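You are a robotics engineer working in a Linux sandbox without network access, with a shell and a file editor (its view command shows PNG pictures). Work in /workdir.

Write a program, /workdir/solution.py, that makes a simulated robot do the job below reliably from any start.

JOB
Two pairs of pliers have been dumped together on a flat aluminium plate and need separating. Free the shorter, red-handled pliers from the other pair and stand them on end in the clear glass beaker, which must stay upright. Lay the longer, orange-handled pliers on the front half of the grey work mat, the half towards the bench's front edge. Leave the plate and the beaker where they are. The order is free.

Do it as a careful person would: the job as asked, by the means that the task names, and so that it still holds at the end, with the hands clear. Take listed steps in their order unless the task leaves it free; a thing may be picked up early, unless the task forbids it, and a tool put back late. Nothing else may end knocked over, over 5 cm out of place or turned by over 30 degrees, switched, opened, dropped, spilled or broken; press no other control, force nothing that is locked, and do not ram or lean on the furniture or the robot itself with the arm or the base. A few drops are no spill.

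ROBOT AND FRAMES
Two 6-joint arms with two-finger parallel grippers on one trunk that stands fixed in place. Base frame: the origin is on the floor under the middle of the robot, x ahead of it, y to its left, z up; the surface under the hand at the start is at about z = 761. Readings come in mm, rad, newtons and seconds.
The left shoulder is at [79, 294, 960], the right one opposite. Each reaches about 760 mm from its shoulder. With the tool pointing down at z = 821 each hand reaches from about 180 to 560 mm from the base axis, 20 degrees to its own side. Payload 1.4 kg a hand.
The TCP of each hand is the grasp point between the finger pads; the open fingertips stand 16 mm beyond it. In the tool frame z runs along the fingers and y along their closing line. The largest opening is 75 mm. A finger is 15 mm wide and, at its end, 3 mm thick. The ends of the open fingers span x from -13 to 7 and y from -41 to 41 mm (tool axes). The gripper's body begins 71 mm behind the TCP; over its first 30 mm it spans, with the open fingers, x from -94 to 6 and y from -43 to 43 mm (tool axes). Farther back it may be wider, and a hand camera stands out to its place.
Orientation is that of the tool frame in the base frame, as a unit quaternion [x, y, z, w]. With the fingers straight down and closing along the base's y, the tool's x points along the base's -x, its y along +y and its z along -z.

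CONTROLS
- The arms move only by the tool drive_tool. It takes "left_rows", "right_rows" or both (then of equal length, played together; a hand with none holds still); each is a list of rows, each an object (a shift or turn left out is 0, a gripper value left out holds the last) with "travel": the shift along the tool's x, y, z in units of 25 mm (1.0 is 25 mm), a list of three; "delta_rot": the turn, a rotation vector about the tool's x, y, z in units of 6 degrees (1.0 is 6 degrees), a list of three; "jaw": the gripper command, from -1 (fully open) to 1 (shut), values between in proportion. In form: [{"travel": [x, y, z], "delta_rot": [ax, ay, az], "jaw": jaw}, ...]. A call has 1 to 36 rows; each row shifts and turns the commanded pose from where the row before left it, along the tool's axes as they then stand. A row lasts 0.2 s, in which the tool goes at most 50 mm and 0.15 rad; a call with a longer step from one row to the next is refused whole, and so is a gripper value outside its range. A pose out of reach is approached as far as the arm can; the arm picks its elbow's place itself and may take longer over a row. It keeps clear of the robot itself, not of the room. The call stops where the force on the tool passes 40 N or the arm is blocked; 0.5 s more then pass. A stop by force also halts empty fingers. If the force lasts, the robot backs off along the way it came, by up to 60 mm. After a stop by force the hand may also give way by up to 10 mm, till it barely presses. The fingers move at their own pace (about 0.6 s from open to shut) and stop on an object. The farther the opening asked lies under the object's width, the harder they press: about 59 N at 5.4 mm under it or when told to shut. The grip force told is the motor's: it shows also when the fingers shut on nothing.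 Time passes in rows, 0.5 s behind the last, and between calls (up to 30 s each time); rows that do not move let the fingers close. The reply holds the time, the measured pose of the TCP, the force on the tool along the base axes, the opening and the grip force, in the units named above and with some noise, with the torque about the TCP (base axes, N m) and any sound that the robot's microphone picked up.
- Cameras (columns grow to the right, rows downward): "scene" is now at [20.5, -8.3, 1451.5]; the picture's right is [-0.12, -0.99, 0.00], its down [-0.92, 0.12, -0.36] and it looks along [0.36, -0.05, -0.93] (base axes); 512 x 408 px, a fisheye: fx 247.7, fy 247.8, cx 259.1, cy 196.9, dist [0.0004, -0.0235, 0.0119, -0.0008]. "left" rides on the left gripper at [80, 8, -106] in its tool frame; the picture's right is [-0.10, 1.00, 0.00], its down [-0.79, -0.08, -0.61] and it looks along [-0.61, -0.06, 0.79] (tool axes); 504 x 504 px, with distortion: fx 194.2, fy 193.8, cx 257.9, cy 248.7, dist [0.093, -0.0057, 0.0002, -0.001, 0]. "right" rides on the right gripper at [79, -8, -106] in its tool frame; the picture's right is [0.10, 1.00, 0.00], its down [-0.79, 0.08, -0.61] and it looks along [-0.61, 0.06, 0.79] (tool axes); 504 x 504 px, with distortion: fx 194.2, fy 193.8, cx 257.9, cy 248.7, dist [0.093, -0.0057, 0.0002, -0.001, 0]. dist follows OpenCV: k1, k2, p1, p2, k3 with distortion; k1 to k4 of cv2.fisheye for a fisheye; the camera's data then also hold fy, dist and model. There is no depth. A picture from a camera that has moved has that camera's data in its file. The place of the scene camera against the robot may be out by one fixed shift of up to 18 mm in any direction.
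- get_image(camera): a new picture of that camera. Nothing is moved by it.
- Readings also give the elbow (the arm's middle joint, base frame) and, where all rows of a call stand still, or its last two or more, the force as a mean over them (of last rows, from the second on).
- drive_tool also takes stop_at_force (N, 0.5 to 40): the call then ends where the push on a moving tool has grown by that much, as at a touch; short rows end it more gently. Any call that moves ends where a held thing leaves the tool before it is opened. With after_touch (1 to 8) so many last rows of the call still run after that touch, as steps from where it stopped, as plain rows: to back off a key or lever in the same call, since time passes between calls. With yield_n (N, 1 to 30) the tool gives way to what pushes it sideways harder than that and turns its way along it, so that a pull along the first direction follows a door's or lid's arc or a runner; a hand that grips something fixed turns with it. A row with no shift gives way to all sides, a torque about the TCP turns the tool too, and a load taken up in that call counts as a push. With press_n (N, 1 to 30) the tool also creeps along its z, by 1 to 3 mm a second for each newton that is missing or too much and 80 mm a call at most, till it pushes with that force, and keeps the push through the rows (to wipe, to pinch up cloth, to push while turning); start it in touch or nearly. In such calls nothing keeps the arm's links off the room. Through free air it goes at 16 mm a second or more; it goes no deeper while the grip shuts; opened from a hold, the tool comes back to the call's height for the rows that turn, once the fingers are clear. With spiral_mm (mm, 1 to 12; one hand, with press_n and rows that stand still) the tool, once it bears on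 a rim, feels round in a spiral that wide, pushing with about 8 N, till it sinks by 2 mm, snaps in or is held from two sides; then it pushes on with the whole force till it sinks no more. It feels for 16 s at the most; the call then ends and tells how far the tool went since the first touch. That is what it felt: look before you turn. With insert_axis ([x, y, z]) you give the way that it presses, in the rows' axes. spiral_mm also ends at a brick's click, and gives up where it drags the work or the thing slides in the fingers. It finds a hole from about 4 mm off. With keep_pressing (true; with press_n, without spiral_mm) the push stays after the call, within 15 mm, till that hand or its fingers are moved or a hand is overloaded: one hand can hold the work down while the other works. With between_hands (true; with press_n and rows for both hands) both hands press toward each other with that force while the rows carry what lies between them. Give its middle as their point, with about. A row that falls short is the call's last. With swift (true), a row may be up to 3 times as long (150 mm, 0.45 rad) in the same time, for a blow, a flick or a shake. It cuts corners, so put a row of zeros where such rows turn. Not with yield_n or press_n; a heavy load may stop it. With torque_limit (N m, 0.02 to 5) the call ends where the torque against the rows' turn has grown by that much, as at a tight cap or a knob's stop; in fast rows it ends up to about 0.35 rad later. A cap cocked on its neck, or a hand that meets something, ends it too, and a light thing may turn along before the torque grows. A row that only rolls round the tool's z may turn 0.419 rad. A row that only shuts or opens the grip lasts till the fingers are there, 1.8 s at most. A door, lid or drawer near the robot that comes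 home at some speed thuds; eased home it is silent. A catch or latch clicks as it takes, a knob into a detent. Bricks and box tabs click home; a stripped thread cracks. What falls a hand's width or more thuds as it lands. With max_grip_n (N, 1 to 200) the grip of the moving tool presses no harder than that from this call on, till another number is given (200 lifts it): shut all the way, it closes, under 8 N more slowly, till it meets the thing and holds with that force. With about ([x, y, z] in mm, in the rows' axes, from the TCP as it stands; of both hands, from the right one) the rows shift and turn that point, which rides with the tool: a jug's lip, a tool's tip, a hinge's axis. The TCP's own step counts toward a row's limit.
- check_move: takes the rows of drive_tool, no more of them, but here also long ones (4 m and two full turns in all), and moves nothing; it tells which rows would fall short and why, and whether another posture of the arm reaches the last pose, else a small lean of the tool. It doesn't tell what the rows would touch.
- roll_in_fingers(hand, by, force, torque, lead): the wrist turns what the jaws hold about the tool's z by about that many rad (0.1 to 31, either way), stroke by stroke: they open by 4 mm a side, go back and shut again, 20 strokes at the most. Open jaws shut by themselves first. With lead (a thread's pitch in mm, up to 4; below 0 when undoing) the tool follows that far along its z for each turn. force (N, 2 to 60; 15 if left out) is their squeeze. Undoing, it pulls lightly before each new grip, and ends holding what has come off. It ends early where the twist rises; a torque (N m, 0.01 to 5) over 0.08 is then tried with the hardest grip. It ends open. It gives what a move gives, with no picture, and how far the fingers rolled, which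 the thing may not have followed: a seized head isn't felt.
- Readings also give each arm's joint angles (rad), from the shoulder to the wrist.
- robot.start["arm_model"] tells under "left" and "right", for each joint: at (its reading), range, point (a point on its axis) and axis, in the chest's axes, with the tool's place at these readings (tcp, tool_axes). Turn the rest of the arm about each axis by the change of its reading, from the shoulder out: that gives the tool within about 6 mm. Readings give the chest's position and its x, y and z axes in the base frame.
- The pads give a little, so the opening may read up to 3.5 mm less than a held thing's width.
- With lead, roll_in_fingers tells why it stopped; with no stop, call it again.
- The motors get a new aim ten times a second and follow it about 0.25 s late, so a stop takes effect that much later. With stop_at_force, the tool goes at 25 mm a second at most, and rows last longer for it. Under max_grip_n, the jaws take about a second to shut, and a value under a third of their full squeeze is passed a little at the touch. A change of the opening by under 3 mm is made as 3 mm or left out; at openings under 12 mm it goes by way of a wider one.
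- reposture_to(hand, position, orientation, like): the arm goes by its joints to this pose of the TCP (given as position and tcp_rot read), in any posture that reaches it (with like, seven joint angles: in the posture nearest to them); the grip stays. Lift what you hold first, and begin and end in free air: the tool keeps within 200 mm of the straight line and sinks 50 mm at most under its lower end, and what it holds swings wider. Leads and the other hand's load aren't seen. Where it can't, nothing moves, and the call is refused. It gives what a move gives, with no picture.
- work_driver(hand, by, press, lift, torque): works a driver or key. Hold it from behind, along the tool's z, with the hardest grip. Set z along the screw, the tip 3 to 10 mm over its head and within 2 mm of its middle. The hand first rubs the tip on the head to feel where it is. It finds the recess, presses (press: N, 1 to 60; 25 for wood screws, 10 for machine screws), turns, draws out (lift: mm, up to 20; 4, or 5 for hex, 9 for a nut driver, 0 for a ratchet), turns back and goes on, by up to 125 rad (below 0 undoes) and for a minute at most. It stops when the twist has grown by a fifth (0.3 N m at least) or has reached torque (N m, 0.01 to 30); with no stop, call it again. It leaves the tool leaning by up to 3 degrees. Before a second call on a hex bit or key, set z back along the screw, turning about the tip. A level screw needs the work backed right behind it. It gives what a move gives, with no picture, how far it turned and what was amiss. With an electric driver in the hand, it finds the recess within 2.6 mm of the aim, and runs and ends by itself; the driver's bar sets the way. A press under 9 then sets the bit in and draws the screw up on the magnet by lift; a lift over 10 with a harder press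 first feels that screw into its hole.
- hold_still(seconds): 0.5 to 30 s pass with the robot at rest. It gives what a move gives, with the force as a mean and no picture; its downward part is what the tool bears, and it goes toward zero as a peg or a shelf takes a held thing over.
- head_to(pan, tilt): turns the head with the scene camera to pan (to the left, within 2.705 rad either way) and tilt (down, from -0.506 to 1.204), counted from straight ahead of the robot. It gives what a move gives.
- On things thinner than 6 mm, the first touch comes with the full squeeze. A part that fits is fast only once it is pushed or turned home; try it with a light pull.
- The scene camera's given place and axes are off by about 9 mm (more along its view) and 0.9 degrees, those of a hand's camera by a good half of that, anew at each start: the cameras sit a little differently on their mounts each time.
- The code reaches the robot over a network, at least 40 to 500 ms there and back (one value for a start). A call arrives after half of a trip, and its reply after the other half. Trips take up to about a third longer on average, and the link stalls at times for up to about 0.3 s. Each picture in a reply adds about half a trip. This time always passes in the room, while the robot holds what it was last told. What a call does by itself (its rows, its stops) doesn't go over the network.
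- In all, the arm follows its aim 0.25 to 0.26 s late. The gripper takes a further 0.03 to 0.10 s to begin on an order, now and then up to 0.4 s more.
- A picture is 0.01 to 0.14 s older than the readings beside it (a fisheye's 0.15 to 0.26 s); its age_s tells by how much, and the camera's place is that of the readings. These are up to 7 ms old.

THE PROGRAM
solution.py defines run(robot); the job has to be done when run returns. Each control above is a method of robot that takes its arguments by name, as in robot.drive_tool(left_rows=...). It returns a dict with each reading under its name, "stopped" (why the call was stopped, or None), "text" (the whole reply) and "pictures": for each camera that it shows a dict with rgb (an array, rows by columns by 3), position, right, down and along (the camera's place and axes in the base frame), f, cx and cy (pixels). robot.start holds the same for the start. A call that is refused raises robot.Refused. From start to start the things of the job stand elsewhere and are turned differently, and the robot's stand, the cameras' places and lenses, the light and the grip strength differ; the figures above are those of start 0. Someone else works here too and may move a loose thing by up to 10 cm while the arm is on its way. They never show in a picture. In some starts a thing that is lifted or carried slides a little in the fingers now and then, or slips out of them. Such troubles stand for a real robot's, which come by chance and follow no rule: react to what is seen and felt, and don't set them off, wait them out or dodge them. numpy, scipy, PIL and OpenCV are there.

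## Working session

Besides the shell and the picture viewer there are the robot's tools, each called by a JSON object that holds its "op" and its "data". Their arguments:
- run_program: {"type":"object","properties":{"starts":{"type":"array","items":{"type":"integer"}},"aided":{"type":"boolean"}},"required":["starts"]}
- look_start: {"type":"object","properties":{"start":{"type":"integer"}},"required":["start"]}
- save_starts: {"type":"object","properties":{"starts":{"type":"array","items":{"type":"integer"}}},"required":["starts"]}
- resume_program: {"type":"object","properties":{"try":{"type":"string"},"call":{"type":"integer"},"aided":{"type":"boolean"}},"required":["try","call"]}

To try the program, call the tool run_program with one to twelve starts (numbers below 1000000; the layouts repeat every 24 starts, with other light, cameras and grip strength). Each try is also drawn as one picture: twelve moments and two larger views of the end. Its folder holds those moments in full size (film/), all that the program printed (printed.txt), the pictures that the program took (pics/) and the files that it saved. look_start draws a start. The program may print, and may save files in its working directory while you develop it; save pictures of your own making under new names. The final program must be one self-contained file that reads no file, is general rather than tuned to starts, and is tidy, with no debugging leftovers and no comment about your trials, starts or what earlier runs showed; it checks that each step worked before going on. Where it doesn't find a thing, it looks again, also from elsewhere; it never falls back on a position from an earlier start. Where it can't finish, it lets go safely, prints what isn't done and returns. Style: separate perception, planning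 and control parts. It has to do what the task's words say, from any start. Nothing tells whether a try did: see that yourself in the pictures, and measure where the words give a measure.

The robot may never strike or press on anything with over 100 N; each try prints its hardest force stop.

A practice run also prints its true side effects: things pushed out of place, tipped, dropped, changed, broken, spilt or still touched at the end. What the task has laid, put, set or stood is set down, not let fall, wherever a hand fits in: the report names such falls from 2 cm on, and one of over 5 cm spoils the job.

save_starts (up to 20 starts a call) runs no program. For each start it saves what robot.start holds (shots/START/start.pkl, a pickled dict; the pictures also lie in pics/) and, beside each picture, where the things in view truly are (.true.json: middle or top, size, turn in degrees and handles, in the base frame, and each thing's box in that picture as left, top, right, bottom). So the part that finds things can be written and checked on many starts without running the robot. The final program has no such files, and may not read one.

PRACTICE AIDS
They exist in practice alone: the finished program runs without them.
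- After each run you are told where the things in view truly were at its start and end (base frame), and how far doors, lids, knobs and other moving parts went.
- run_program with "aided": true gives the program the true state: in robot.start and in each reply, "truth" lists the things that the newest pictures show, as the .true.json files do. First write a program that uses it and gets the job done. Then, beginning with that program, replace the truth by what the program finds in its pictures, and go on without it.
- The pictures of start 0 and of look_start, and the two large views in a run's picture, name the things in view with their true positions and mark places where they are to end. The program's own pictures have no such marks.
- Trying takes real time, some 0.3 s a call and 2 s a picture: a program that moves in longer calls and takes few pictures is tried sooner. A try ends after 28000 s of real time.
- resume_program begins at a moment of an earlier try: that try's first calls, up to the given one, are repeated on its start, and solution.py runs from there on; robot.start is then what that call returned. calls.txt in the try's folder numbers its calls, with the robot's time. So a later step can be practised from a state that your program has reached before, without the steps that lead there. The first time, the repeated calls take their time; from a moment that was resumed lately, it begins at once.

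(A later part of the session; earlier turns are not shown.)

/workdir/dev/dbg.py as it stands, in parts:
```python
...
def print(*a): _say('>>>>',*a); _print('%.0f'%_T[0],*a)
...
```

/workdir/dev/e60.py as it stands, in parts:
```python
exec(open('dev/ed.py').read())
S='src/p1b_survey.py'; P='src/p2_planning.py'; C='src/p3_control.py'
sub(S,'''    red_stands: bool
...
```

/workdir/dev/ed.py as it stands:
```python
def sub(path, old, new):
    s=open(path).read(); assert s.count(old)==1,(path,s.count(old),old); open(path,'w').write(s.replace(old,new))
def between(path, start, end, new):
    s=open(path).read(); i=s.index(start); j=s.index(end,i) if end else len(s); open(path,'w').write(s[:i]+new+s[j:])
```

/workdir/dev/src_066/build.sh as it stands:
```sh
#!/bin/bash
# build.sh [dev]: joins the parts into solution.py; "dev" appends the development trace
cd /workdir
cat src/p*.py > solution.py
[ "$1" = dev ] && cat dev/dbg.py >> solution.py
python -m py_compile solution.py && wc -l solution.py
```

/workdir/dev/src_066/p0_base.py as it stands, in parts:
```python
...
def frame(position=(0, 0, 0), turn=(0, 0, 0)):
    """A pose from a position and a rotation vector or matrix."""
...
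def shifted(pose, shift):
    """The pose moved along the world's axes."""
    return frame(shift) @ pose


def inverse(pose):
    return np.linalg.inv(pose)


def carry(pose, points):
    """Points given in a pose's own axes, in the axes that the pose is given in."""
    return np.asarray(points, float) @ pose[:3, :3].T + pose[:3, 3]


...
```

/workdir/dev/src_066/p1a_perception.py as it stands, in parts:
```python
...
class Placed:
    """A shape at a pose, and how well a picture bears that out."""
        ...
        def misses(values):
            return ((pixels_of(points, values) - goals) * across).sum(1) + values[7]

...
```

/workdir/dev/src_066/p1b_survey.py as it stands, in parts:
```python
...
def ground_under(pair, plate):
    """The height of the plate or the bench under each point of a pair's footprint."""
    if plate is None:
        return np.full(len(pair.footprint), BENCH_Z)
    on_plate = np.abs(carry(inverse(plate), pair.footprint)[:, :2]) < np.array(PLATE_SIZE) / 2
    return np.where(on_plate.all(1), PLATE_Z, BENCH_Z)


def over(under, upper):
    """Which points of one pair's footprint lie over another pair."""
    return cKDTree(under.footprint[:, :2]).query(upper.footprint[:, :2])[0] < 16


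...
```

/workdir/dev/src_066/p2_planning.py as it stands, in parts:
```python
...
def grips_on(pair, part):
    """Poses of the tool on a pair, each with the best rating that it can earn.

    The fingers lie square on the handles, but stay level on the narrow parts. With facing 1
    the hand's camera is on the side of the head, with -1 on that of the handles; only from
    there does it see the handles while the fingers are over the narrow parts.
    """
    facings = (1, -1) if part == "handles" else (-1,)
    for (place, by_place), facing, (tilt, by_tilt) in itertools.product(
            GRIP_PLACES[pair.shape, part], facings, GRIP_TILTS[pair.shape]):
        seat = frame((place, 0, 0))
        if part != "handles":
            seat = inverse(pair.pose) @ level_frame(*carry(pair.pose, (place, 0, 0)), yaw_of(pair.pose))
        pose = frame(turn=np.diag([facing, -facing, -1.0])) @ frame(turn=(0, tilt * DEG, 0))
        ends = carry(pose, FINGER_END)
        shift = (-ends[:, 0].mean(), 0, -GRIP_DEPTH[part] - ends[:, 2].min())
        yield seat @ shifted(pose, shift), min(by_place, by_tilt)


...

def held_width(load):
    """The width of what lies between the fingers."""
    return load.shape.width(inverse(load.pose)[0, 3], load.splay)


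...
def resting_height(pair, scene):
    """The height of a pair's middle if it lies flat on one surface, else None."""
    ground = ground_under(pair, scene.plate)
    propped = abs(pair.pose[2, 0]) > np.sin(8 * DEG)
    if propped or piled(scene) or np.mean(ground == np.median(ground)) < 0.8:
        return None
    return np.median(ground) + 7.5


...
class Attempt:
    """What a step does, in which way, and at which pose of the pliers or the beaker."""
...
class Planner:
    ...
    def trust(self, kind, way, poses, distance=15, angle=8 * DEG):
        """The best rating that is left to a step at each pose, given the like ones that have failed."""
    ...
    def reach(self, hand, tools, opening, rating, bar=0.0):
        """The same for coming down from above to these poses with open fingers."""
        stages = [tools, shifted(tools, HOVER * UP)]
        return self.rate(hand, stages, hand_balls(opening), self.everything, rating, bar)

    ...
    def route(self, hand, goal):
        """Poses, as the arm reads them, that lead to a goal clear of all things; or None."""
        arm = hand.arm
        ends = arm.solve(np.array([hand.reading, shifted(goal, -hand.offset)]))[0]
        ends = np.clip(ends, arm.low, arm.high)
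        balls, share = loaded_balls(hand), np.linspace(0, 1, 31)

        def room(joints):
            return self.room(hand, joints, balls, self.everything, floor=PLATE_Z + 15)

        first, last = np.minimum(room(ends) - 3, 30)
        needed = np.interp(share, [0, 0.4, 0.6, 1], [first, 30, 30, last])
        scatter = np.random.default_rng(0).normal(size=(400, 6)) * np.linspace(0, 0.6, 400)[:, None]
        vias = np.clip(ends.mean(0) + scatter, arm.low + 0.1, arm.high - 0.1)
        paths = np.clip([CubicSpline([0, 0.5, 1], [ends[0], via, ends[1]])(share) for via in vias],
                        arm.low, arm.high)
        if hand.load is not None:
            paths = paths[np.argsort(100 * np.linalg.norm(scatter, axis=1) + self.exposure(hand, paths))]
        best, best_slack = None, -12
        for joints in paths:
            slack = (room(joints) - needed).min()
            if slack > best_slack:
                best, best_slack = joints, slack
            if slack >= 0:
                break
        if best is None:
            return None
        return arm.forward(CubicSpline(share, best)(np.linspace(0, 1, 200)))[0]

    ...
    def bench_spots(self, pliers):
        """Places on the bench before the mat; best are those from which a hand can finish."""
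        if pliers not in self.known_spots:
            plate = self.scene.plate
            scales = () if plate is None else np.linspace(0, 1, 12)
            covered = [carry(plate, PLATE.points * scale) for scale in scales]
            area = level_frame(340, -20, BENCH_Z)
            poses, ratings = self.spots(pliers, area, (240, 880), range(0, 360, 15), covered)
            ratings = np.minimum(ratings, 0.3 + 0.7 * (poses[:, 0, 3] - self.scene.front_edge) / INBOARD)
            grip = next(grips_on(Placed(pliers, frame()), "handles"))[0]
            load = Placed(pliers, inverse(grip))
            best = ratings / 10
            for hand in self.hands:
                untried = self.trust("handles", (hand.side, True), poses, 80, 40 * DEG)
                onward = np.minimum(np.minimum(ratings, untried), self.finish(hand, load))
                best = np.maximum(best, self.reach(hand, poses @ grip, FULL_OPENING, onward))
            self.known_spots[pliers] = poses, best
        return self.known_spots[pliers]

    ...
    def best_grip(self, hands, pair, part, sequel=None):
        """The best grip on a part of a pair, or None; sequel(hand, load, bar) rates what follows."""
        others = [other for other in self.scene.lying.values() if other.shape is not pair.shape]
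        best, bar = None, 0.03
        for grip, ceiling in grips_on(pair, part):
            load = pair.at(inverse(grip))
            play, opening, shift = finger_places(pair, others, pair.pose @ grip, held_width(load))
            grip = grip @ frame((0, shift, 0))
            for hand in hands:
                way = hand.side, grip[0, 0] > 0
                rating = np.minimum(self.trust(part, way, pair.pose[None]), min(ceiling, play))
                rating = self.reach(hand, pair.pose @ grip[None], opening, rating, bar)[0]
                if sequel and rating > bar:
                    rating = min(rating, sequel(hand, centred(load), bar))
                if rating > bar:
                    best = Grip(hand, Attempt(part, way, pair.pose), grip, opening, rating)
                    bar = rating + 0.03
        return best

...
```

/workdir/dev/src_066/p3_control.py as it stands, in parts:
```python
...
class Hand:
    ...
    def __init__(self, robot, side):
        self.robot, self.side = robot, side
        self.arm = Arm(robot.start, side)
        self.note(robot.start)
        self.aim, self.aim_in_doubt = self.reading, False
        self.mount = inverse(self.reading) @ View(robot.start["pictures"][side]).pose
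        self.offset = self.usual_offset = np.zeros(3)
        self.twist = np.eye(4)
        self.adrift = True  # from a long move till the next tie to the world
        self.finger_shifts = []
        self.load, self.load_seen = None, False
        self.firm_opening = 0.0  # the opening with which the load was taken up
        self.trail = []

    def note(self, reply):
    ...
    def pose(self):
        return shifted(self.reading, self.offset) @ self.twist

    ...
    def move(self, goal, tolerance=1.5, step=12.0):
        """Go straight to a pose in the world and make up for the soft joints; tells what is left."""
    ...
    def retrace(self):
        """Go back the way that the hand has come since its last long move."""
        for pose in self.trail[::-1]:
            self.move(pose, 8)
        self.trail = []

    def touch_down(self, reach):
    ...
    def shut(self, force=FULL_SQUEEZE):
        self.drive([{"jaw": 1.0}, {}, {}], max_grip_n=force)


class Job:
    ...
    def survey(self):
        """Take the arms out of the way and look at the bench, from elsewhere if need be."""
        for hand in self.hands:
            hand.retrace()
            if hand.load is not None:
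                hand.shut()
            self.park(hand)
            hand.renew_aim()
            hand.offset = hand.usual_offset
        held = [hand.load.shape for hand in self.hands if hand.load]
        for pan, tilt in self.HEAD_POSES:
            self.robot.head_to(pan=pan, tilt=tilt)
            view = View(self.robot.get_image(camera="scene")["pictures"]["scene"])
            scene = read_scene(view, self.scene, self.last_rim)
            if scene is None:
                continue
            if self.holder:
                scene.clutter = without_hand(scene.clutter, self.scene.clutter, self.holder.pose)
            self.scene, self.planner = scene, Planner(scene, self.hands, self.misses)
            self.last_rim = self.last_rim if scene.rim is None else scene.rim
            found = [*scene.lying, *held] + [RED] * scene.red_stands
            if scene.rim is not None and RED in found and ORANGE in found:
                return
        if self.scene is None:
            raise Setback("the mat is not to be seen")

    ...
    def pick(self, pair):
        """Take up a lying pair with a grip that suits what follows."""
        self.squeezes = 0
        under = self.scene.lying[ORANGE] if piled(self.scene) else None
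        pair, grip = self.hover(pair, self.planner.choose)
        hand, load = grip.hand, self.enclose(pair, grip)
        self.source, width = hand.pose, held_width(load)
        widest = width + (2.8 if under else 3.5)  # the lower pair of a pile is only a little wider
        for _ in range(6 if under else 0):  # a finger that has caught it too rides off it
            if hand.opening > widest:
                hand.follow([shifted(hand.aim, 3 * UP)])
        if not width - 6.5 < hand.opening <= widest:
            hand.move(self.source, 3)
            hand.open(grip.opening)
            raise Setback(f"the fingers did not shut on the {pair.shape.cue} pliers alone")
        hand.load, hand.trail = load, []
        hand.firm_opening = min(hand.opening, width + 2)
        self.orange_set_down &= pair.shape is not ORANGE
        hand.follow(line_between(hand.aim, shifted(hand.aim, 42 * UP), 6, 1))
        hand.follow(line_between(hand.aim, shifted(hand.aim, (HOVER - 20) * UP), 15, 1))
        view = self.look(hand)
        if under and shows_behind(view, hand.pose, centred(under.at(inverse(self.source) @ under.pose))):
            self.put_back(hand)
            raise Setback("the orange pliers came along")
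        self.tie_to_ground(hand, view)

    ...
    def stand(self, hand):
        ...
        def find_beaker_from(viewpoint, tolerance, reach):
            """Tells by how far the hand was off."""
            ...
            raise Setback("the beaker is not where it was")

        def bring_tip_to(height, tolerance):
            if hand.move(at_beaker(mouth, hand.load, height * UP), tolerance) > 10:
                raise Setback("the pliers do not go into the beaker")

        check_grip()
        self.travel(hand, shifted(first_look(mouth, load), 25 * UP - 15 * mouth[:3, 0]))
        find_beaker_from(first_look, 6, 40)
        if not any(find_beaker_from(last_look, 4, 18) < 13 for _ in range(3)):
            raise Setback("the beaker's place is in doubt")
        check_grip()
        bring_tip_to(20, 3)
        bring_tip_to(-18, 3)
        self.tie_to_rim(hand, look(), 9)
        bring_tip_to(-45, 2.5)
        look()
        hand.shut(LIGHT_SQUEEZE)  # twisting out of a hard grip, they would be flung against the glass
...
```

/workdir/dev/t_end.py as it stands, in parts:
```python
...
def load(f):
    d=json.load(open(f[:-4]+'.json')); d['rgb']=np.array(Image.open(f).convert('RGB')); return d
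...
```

View /workdir/dev/a.png

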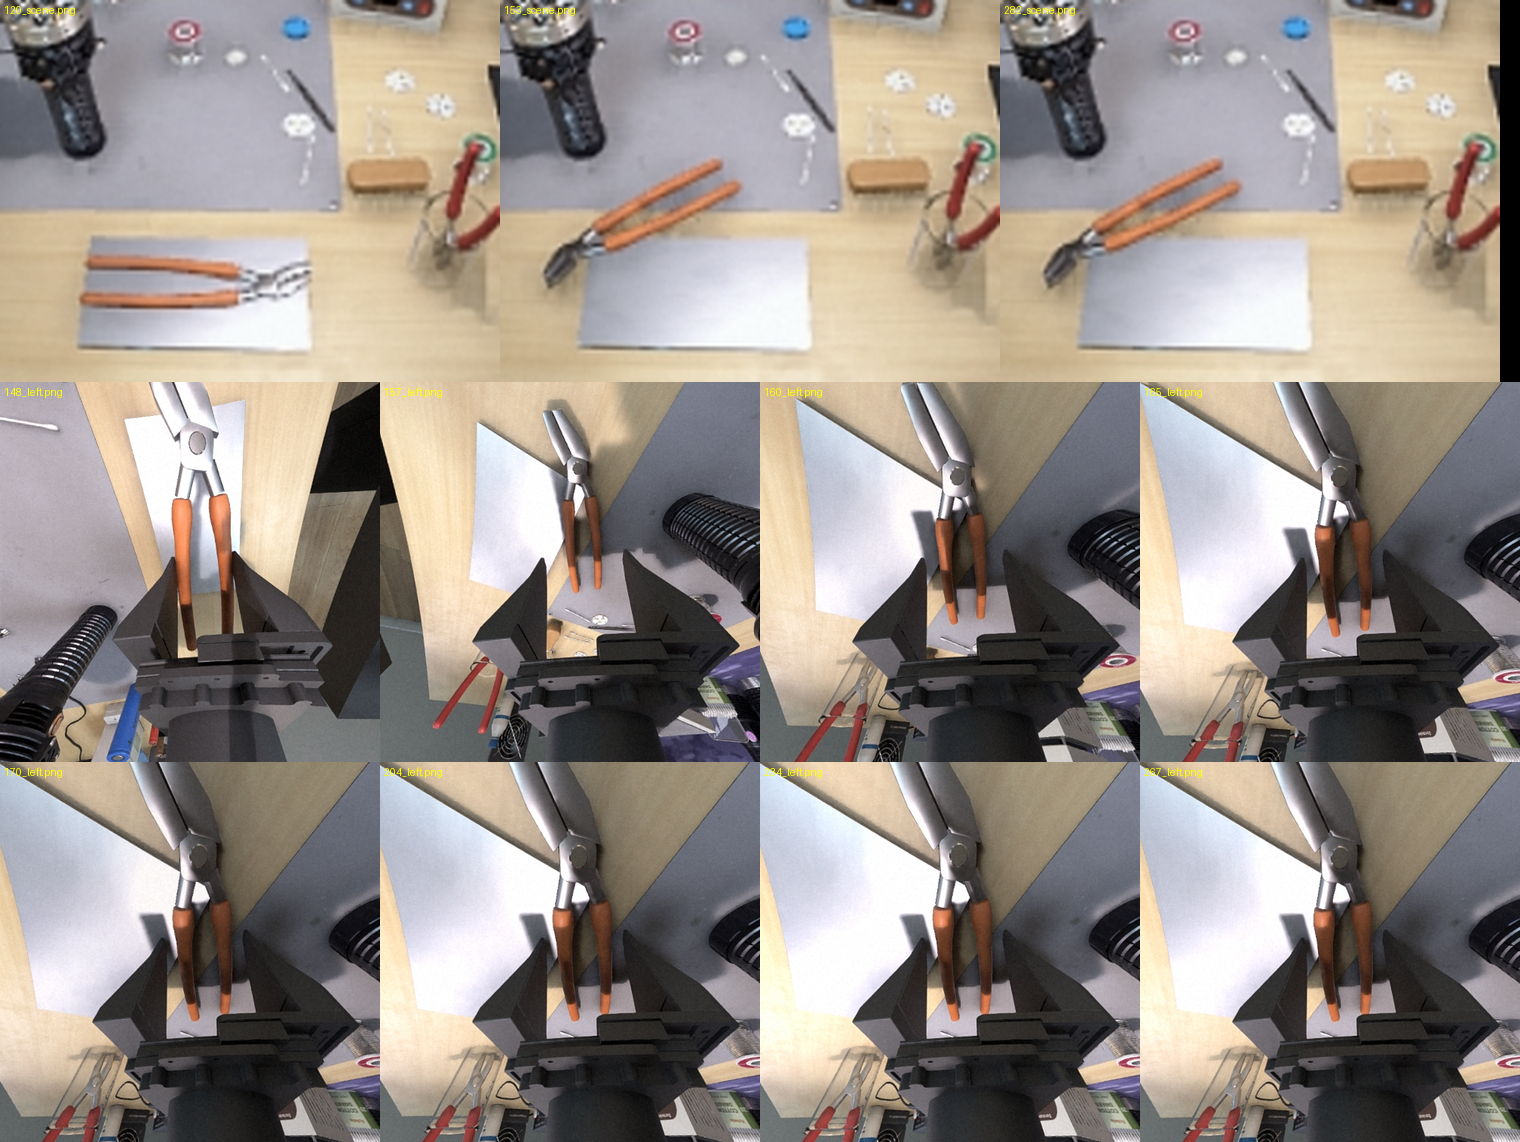

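```bash
cd /workdir
cat > solution.py <<'E'
def run(robot):
    s=robot.start; print('t',s.get('time'),'open',s.get('left_gripper_width'),s.get('left_position'),s.get('left_tcp_rot'),s.get('stopped'))
    r=robot.hold_still(seconds=1); print(r['left_gripper_width'])
E
grep -n "def ground_under" -A14 src/*.py; grep -n "def over" -A10 src/p1*.py; grep -n "^FINGER\|^PLATE_Z\|^MAT_Z\|^BENCH_Z" src/p0_base.py; grep -n head_to runs/066_start165/calls.txt | head -6
```

```text
src/p1b_survey.py:28:def ground_under(pair, plate):
src/p1b_survey.py-29-    """The height of the plate or the bench under each point of a pair's footprint."""
src/p1b_survey.py-30-    if plate is None:
src/p1b_survey.py-31-        return np.full(len(pair.footprint), BENCH_Z)
src/p1b_survey.py-32-    on_plate = np.abs(carry(inverse(plate), pair.footprint)[:, :2]) < np.array(PLATE_SIZE) / 2
src/p1b_survey.py-33-    return np.where(on_plate.all(1), PLATE_Z, BENCH_Z)
src/p1b_survey.py-34-
src/p1b_survey.py-35-
src/p1b_survey.py-36-def over(under, upper):
src/p1b_survey.py-37-    """Which points of one pair's footprint lie over another pair."""
src/p1b_survey.py-38-    return cKDTree(under.footprint[:, :2]).query(upper.footprint[:, :2])[0] < 16
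src/p1b_survey.py-39-
src/p1b_survey.py-40-
src/p1b_survey.py-41-def find_lying(view, pliers, plate, other=None):
src/p1b_survey.py-42-    """Look all over the bench for a pair that lies flat, maybe on top of the other one."""
src/p1b_survey.py:36:def over(under, upper):
src/p1b_survey.py-37-    """Which points of one pair's footprint lie over another pair."""
src/p1b_survey.py-38-    return cKDTree(under.footprint[:, :2]).query(upper.footprint[:, :2])[0] < 16
src/p1b_survey.py-39-
src/p1b_survey.py-40-
src/p1b_survey.py-41-def find_lying(view, pliers, plate, other=None):
src/p1b_survey.py-42-    """Look all over the bench for a pair that lies flat, maybe on top of the other one."""
src/p1b_survey.py-43-    stray = leeway(5, 2, 3, 5, 2)
src/p1b_survey.py-44-    matches = []
src/p1b_survey.py-45-    for splay in np.array([0, 4, 8, 13]) * DEG:
src/p1b_survey.py-46-        guess = Placed(pliers, level_frame(420, 30, PLATE_Z + 8), splay)
27:BENCH_Z = 761.0
28:MAT_Z = BENCH_Z + 1.0
29:PLATE_Z = BENCH_Z + 8.0
37:FINGER_THICKNESS = 3.0
38:FINGER_END = np.array([[7.0, 0.0, 16.0], [-12.0, 0.0, 16.0]])
3:3 8.3 s head_to
48:48 72.4 s head_to
101:101 139.0 s head_to
130:130 186.9 s head_to
160:160 228.7 s head_to
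190:190 269.8 s head_to
```

{"op": "resume_program", "data": {"try": "066_start161", "call": 38}}

```text
start 161: the program ran to its end; ended at 76 s after 1 calls; force stops 0; side effects: pliers on the floor; picture: runs/073_start161/film.png
truly, at the start (base frame, mm): pliers middle [370.0, 135.0, 789.0], turned -91.0 degrees; beaker top [349.0, -267.0, 765.0], turned -26.0 degrees; water pump pliers middle [370.0, 129.0, 777.0], turned -90.0 degrees; grey work mat top [580.0, 265.0, 762.0], turned -90.0 degrees; lab beaker middle [347.0, -266.0, 808.0], turned -26.0 degrees; aluminium cooling plate middle [370.0, 130.0, 765.0], turned -90.0 degrees; nail brush middle [510.0, -85.0, 778.0], turned -85.0 degrees; solder spool middle [541.0, -196.0, 782.0], turned -60.0 degrees; cotton swab middle [545.0, 5.0, 764.0], turned -10.0 degrees; big fan flashlight middle [573.0, 278.0, 882.0], turned 73.0 degrees; cotton swab middle [592.0, -94.0, 763.0], turned 4.0 degrees; cotton swab middle [596.0, -72.0, 763.0], turned -3.0 degrees; led board middle [600.0, 15.0, 764.0], turned -90.0 degrees; soldering iron middle [644.0, -280.0, 807.0], turned 0.0 degrees; led board middle [640.0, -170.0, 762.0], turned -10.0 degrees; fine tweezers arm middle [634.0, -4.0, 765.0], turned to -0.0 degrees (shut 0.0, open 2.0)
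truly, at the end (base frame, mm): pliers middle [1.0, -1027.0, 8.0], turned 89.0 degrees; water pump pliers middle [374.0, 131.0, 777.0], turned -84.0 degrees; lab beaker middle [351.0, -269.0, 808.0], turned -26.0 degrees; nail brush middle [510.0, -85.0, 778.0], turned -85.0 degrees; solder spool middle [541.0, -196.0, 782.0], turned -60.0 degrees; soldering iron middle [644.0, -280.0, 807.0], turned 0.0 degrees; cotton swab middle [592.0, -94.0, 763.0], turned 4.0 degrees; alcohol bottle cap middle [525.0, -635.0, 894.0], turned -80.0 degrees; led board middle [640.0, -170.0, 762.0], turned -10.0 degrees; soldering iron cord middle [543.0, -400.0, 767.0]; soldering iron stand middle [640.0, -280.0, 788.0], turned -90.0 degrees; aluminium cooling plate middle [370.0, 130.0, 765.0], turned -90.0 degrees; led board middle [600.0, 15.0, 764.0], turned -90.0 degrees; alcohol bottle middle [525.0, -635.0, 830.0], turned -80.0 degrees; led board middle [680.0, -120.0, 762.0], turned -50.0 degrees; solder station heat dial middle [629.0, -461.0, 795.0], turned to -120.0 degrees (shut -120.0, open 120.0)
truly, parts that move: fine tweezers arm turns from 0 (shut) to 2 (open) degrees: -0 at the start, -0 to -0 on the way, -0 at the end; solder station heat dial turns from -120 (shut) to 120 (open) degrees: -120 at the start, -120 to -120 on the way, -120 at the end
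t 73.8 open 0.0 [364.0, -158.9, 1016.1] [0.628, 0.606, -0.385, 0.298] None
0.0
```

```bash
cd /workdir; cat > dev/exp_retreat.py <<'E'
import numpy as np
from scipy.spatial.transform import Rotation as R
FORCE=0
def run(robot):
    r=robot.start; out=[r['left_gripper_width']]
    if FORCE:
        r=robot.drive_tool(left_rows=[{"jaw":1.0},{},{}],max_grip_n=FORCE); out+=['eased',r['left_gripper_width'],r['left_gripper_force']]
    A=(np.array(r['left_position']),R.from_quat(r['left_tcp_rot'])); B=(np.array([364.0,-158.9,1016.1]),R.from_quat([0.628,0.606,-0.385,0.298]))
    out.append(np.degrees((A[1].inv()*B[1]).as_rotvec()).round(1))
    for a,b in [(A,B),(B,A)]*3:
        n=5; rv=(a[1].inv()*b[1]).as_rotvec()/n
        rows=[{"travel":((a[1]*R.from_rotvec(rv*i)).inv().apply((b[0]-a[0])/n)/25).tolist(),"delta_rot":(rv/0.1047).tolist()} for i in range(n)]
        r=robot.drive_tool(left_rows=rows); out.append(r['left_gripper_width'])
        if r['left_gripper_width']<6: break
    print(*out, r['left_position'])
E
cp dev/exp_retreat.py solution.py
```

```text
(no output)
```

{"op": "resume_program", "data": {"try": "066_start161", "call": 37}}

```text
start 161: the program ran to its end; ended at 78 s after 3 calls; force stops 0; side effects: beaker tipped; pliers on the floor; beaker was pushed out of place; picture: runs/074_start161/film.png
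truly, at the start (base frame, mm): pliers middle [370.0, 135.0, 789.0], turned -91.0 degrees; beaker top [349.0, -267.0, 765.0], turned -26.0 degrees; water pump pliers middle [370.0, 129.0, 777.0], turned -90.0 degrees; grey work mat top [580.0, 265.0, 762.0], turned -90.0 degrees; lab beaker middle [347.0, -266.0, 808.0], turned -26.0 degrees; aluminium cooling plate middle [370.0, 130.0, 765.0], turned -90.0 degrees; nail brush middle [510.0, -85.0, 778.0], turned -85.0 degrees; solder spool middle [541.0, -196.0, 782.0], turned -60.0 degrees; cotton swab middle [545.0, 5.0, 764.0], turned -10.0 degrees; big fan flashlight middle [573.0, 278.0, 882.0], turned 73.0 degrees; cotton swab middle [592.0, -94.0, 763.0], turned 4.0 degrees; cotton swab middle [596.0, -72.0, 763.0], turned -3.0 degrees; led board middle [600.0, 15.0, 764.0], turned -90.0 degrees; soldering iron middle [644.0, -280.0, 807.0], turned 0.0 degrees; led board middle [640.0, -170.0, 762.0], turned -10.0 degrees; fine tweezers arm middle [634.0, -4.0, 765.0], turned to -0.0 degrees (shut 0.0, open 2.0)
truly, at the end (base frame, mm): pliers middle [-33.0, -362.0, 78.0], turned -140.0 degrees; beaker top [310.0, -273.0, 795.0], turned -55.0 degrees; water pump pliers middle [374.0, 131.0, 777.0], turned -84.0 degrees; lab beaker middle [273.0, -296.0, 794.0], turned -55.0 degrees; solder spool middle [541.0, -196.0, 782.0], turned -60.0 degrees; nail brush middle [510.0, -85.0, 778.0], turned -85.0 degrees; soldering iron middle [644.0, -280.0, 807.0], turned 0.0 degrees; alcohol bottle cap middle [525.0, -635.0, 894.0], turned -80.0 degrees; soldering iron cord middle [543.0, -400.0, 767.0]; cotton swab middle [592.0, -94.0, 763.0], turned 4.0 degrees; soldering iron stand middle [640.0, -280.0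, 788.0], turned -90.0 degrees; led board middle [640.0, -170.0, 762.0], turned -10.0 degrees; alcohol bottle middle [525.0, -635.0, 830.0], turned -80.0 degrees; aluminium cooling plate middle [370.0, 130.0, 765.0], turned -90.0 degrees; led board middle [680.0, -120.0, 762.0], turned -50.0 degrees; solder station heat dial middle [629.0, -461.0, 795.0], turned to -120.0 degrees (shut -120.0, open 120.0)
truly, parts that move: fine tweezers arm turns from 0 (shut) to 2 (open) degrees: -0 at the start, -0 to -0 on the way, -0 at the end; solder station heat dial turns from -120 (shut) to 120 (open) degrees: -120 at the start, -120 to -120 on the way, -120 at the end
49.8 [ 4.  -5.3  4.2] 49.8 49.8 0.0 [361.8, -200.0, 1026.8]
```

```bash
cd /workdir; sed 's/^FORCE=0/FORCE=18/' dev/exp_retreat.py > solution.py
```

```text
(no output)
```

{"op": "resume_program", "data": {"try": "066_start161", "call": 37}}

```text
start 161: the program ran to its end; ended at 85 s after 7 calls; force stops 0; side effects: pliers is still touched; pliers/arm is still touched; picture: runs/075_start161/film.png
truly, at the start (base frame, mm): pliers middle [370.0, 135.0, 789.0], turned -91.0 degrees; beaker top [349.0, -267.0, 765.0], turned -26.0 degrees; water pump pliers middle [370.0, 129.0, 777.0], turned -90.0 degrees; grey work mat top [580.0, 265.0, 762.0], turned -90.0 degrees; lab beaker middle [347.0, -266.0, 808.0], turned -26.0 degrees; aluminium cooling plate middle [370.0, 130.0, 765.0], turned -90.0 degrees; nail brush middle [510.0, -85.0, 778.0], turned -85.0 degrees; solder spool middle [541.0, -196.0, 782.0], turned -60.0 degrees; cotton swab middle [545.0, 5.0, 764.0], turned -10.0 degrees; big fan flashlight middle [573.0, 278.0, 882.0], turned 73.0 degrees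; cotton swab middle [592.0, -94.0, 763.0], turned 4.0 degrees; cotton swab middle [596.0, -72.0, 763.0], turned -3.0 degrees; led board middle [600.0, 15.0, 764.0], turned -90.0 degrees; soldering iron middle [644.0, -280.0, 807.0], turned 0.0 degrees; led board middle [640.0, -170.0, 762.0], turned -10.0 degrees; fine tweezers arm middle [634.0, -4.0, 765.0], turned to -0.0 degrees (shut 0.0, open 2.0)
truly, at the end (base frame, mm): pliers middle [355.0, -236.0, 1008.0], turned 95.0 degrees; water pump pliers middle [374.0, 131.0, 777.0], turned -84.0 degrees; lab beaker middle [347.0, -266.0, 808.0], turned -26.0 degrees; solder spool middle [541.0, -196.0, 782.0], turned -60.0 degrees; nail brush middle [510.0, -85.0, 778.0], turned -85.0 degrees; soldering iron middle [644.0, -280.0, 807.0], turned 0.0 degrees; soldering iron cord middle [543.0, -400.0, 767.0]; alcohol bottle cap middle [525.0, -635.0, 894.0], turned -80.0 degrees; cotton swab middle [592.0, -94.0, 763.0], turned 4.0 degrees; soldering iron stand middle [640.0, -280.0, 788.0], turned -90.0 degrees; led board middle [640.0, -170.0, 762.0], turned -10.0 degrees; alcohol bottle middle [525.0, -635.0, 830.0], turned -80.0 degrees; solder station heat dial middle [629.0, -461.0, 795.0], turned to -120.0 degrees (shut -120.0, open 120.0); led board middle [680.0, -120.0, 762.0], turned -50.0 degrees; aluminium cooling plate middle [370.0, 130.0, 765.0], turned -90.0 degrees
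truly, parts that move: fine tweezers arm turns from 0 (shut) to 2 (open) degrees: -0 at the start, -0 to -0 on the way, -0 at the end; solder station heat dial turns from -120 (shut) to 120 (open) degrees: -120 at the start, -120 to -120 on the way, -120 at the end
49.8 eased 50.4 21.3 [ 4.  -5.5  4.7] 50.4 50.4 50.4 50.4 50.4 50.1 [359.9, -215.6, 1022.0]
```

```bash
cd /workdir
grep -n "ground_under\|\.shut(\|grips_on\|SQUEEZE" src/*.py dev/dbg.py | cut -c1-170
python3 - <<'E'
import sys; sys.path.insert(0,'dev')
from ed import *
S='src/p1b_survey.py'; P='src/p2_planning.py'; C='src/p3_control.py'
between(S,'def ground_under(pair, plate):','def over(under','''def ground_under(points, plate):
    """The height of the plate or the bench under each point."""
    if plate is None:
        return np.full(len(points), BENCH_Z)
    on_plate = np.abs(carry(inverse(plate), points)[:, :2]) < np.array(PLATE_SIZE) / 2
    return np.where(on_plate.all(1), PLATE_Z, BENCH_Z)


''')
sub(P,'ground_under(pair, scene.plate)','ground_under(pair.footprint, scene.plate)')
sub(P,'"""Poses of the tool on a pair, each with the best rating that it can earn.','"""Ways to grip a pair, each with the tool\'s pose and the best rating that it can earn.')
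sub(P,'yield seat @ shifted(pose, shift), min(by_place, by_tilt)','yield (place, facing), seat @ shifted(pose, shift), min(by_place, by_tilt)')
sub(P,'''def held_width(load):
''','''def footing(tool, opening, plate):
    """The best rating for fingers that must reach the bench; the plate may hold one of them up."""
    sides = np.linspace(-1, 1, 5) * (opening / 2 + 7)
    ends = carry(tool, np.vstack([FINGER_END * (1.5, 1, 1) + (0, side, 0) for side in sides]))
    return np.interp((ground_under(ends, plate) - ends[:, 2]).max(), [5, 7], [2, 0.1])


def held_width(load):
''')
sub(P,'''            grip = next(grips_on(Placed(pliers, frame()), "handles"))[0]
''','''            way, grip, _ = next(grips_on(Placed(pliers, frame()), "handles"))
''')
sub(P,'self.trust("handles", (hand.side, True), poses','self.trust("handles", (hand.side, way), poses')
sub(P,'''        for grip, ceiling in grips_on(pair, part):
''','''        for way, grip, ceiling in grips_on(pair, part):
''')
between(P,'''            for hand in hands:
                way = hand.side, grip[0, 0] > 0''','''                rating = self.reach(hand, pair.pose @ grip[None]''','''            ceiling = min(ceiling, play, footing(pair.pose @ grip, opening, self.scene.plate))
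            for hand in hands:
                rating = np.minimum(self.trust(part, (hand.side, way), pair.pose[None]), ceiling)
''')
sub(P,'Attempt(part, way, pair.pose)','Attempt(part, (hand.side, way), pair.pose)')
E
sed -n 41,66p src/p1b_survey.py
```

```text
src/p1b_survey.py:28:def ground_under(pair, plate):
src/p1b_survey.py:53:    support = ground_under(match, plate)
src/p2_planning.py:132:def grips_on(pair, part):
src/p2_planning.py:268:    ground = ground_under(pair, scene.plate)
src/p2_planning.py:478:            grip = next(grips_on(Placed(pliers, frame()), "handles"))[0]
src/p2_planning.py:519:        for grip, ceiling in grips_on(pair, part):
src/p3_control.py:5:FULL_SQUEEZE = 200   # lifts the gripper's limit
src/p3_control.py:6:LIGHT_SQUEEZE = 18   # newtons; enough for a pair that hangs head down
src/p3_control.py:182:    def shut(self, force=FULL_SQUEEZE):
src/p3_control.py:215:                hand.shut()
src/p3_control.py:345:        hand.shut()
src/p3_control.py:434:        hand.shut(LIGHT_SQUEEZE)  # twisting out of a hard grip, they would be flung against the glass
src/p3_control.py:512:                hand.shut()
def find_lying(view, pliers, plate, other=None):
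    """Look all over the bench for a pair that lies flat, maybe on top of the other one."""
    stray = leeway(5, 2, 3, 5, 2)
    matches = []
    for splay in np.array([0, 4, 8, 13]) * DEG:
        guess = Placed(pliers, level_frame(420, 30, PLATE_Z + 8), splay)
        matches.append(locate(view, guess, (280, 500), range(0, 360, 6), stray, (3, 2, 1.5), 3, 5))
        if matches[-1].sound(0.8, 50):
            break
    match = best_of(matches)
    if not match.sound(0.6, 50):
        return None
    support = ground_under(match, plate)
    if other is not None:
        support[over(other, match)] = other.pose[2, 3] + 4
    z = support.mean() + 8
    sight = match.pose[:3, 3] - view.eye
    pose = flattened(shifted(match.pose, sight * (z - match.pose[2, 3]) / sight[2]), z)
    return fit(view, match.at(pose), stray, (2, 1.5))


def wholeness(view, rim):
    """How clearly a ring shows in its weakest third; cable loops and busy things score low."""
    on, inside, outside = (view.sample(view.line, view.project(carry(rim, RIM.points * scale)))
                           for scale in (1, 0.75, 1.25))
    beside = (inside + outside) / 2
```

```bash
cd /workdir; python3 - <<'E'
import sys; sys.path.insert(0,'dev')
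from ed import *
S='src/p1b_survey.py'; P='src/p2_planning.py'; C='src/p3_control.py'
sub(S,'support = ground_under(match, plate)','support = ground_under(match.footprint, plate)')
sub(C,'''FULL_SQUEEZE = 200   # lifts the gripper's limit
LIGHT_SQUEEZE = 18   # newtons; enough for a pair that hangs head down
''','''# Newtons. A pair that twists out of a hard grip is flung, so the red one is held no harder than need be.
FULL_SQUEEZE = 200   # lifts the gripper's limit
GENTLE_SQUEEZE = 28  # keeps it level in a grip on the front part of its handles
LIGHT_SQUEEZE = 18   # holds it while it hangs head down
''')
sub(C,'''        self.firm_opening = 0.0  # the opening with which the load was taken up
''','''        self.firm_opening = 0.0  # the opening with which the load was taken up
        self.carrying_squeeze = FULL_SQUEEZE
''')
sub(C,'''        """Go back the way that the hand has come since its last long move."""
        for pose in self.trail[::-1]:
            self.move(pose, 8)
        self.trail = []
''','''        """Go back the way that the hand has come since its last long move, ready for the next."""
        while self.trail:
            *earlier, pose = self.trail
            self.move(pose, 8)
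            self.trail = earlier
        if self.load is not None:
            self.shut(self.carrying_squeeze)
''')
sub(C,'''            if hand.load is not None:
                hand.shut()
''','')
sub(C,'''                hand.retrace()
                hand.shut()
''','''                hand.retrace()
''')
sub(C,'''        hand.firm_opening = min(hand.opening, width + 2)
''','''        hand.firm_opening = min(hand.opening, width + 2)
        gentle = pair.shape is RED and -5 < inverse(load.pose)[0, 3] < RED.collar
        hand.carrying_squeeze = GENTLE_SQUEEZE if gentle else FULL_SQUEEZE
        hand.shut(hand.carrying_squeeze)
''')
sub(C,'''        find_beaker_from(first_look, 6, 40)
''','''        hand.shut(LIGHT_SQUEEZE)
        find_beaker_from(first_look, 6, 40)
''')
sub(C,'''        hand.shut(LIGHT_SQUEEZE)  # twisting out of a hard grip, they would be flung against the glass
''','')
E
awk 'length>105' src/*.py; src/build.sh dev
```

```text
2020 solution.py
```

{"op": "resume_program", "data": {"try": "066_start165", "call": 129}}

```text
start 165: the program ran to its end; ended at 306 s after 79 calls; force stops 0; side effects: none; picture: runs/076_start165/film.png
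truly, at the start (base frame, mm): pliers middle [370.0, 85.0, 789.0], turned -91.0 degrees; beaker top [407.0, -186.0, 765.0], turned 86.0 degrees; water pump pliers middle [370.0, 79.0, 777.0], turned -90.0 degrees; grey work mat top [580.0, 215.0, 762.0], turned -90.0 degrees; lab beaker middle [407.0, -188.0, 808.0], turned 86.0 degrees; aluminium cooling plate middle [370.0, 80.0, 765.0], turned -90.0 degrees; big fan flashlight button middle [540.0, 238.0, 910.0], slid to -0.0 (shut 0.0, open 1.0); nail brush middle [510.0, -135.0, 778.0], turned -85.0 degrees; big fan flashlight middle [573.0, 228.0, 882.0], turned 73.0 degrees; cotton swab middle [545.0, -45.0, 764.0], turned -10.0 degrees; solder spool middle [541.0, -246.0, 782.0], turned -60.0 degrees; big fan flashlight tail cap middle [574.0, 228.0, 772.0], turned 73.0 degrees; cotton swab middle [592.0, -144.0, 763.0], turned 4.0 degrees; cotton swab middle [596.0, -122.0, 763.0], turned -3.0 degrees; led board middle [600.0, -35.0, 764.0], turned -90.0 degrees; fine tweezers arm middle [634.0, -54.0, 765.0], turned to -0.0 degrees (shut 0.0, open 2.0)
truly, at the end (base frame, mm): pliers middle [422.0, -189.0, 851.0], turned 149.0 degrees; beaker top [407.0, -186.0, 765.0], turned 86.0 degrees; water pump pliers middle [521.0, 156.0, 770.0], turned 94.0 degrees; grey work mat top [580.0, 215.0, 762.0], turned -90.0 degrees; lab beaker middle [407.0, -188.0, 808.0], turned 86.0 degrees; big fan flashlight middle [573.0, 228.0, 882.0], turned 73.0 degrees; battery pack middle [570.0, 475.0, 816.0], turned 60.0 degrees; battery cell middle [532.0, 556.0, 799.0], turned -90.0 degrees; soldering iron cord middle [543.0, -450.0, 767.0]; cell rack middle [515.0, 590.0, 776.0], turned -90.0 degrees; solder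 spool middle [541.0, -246.0, 782.0], turned -60.0 degrees; battery cell middle [532.0, 624.0, 799.0], turned -20.0 degrees; aluminium cooling plate middle [370.0, 80.0, 765.0], turned -90.0 degrees; soldering iron middle [644.0, -330.0, 807.0], turned 0.0 degrees; alcohol bottle middle [525.0, -685.0, 830.0], turned -80.0 degrees; big fan flashlight tail cap middle [574.0, 228.0, 772.0], turned 73.0 degrees
truly, parts that move: big fan flashlight button slides from 0 (shut) to 1 (open) mm: -0 at the start, -0 to -0 on the way, -0 at the end; fine tweezers arm turns from 0 (shut) to 2 (open) degrees: -0 at the start, -0 to -0 on the way, -0 at the end; big fan flashlight cooling fan turns from 0 (shut) to 360 (open) degrees: -0 at the start, -0 to -0 on the way, -0 at the end
200 Setback: the beaker is not to be seen.
218 Setback: the beaker is not to be seen.
T 306
```

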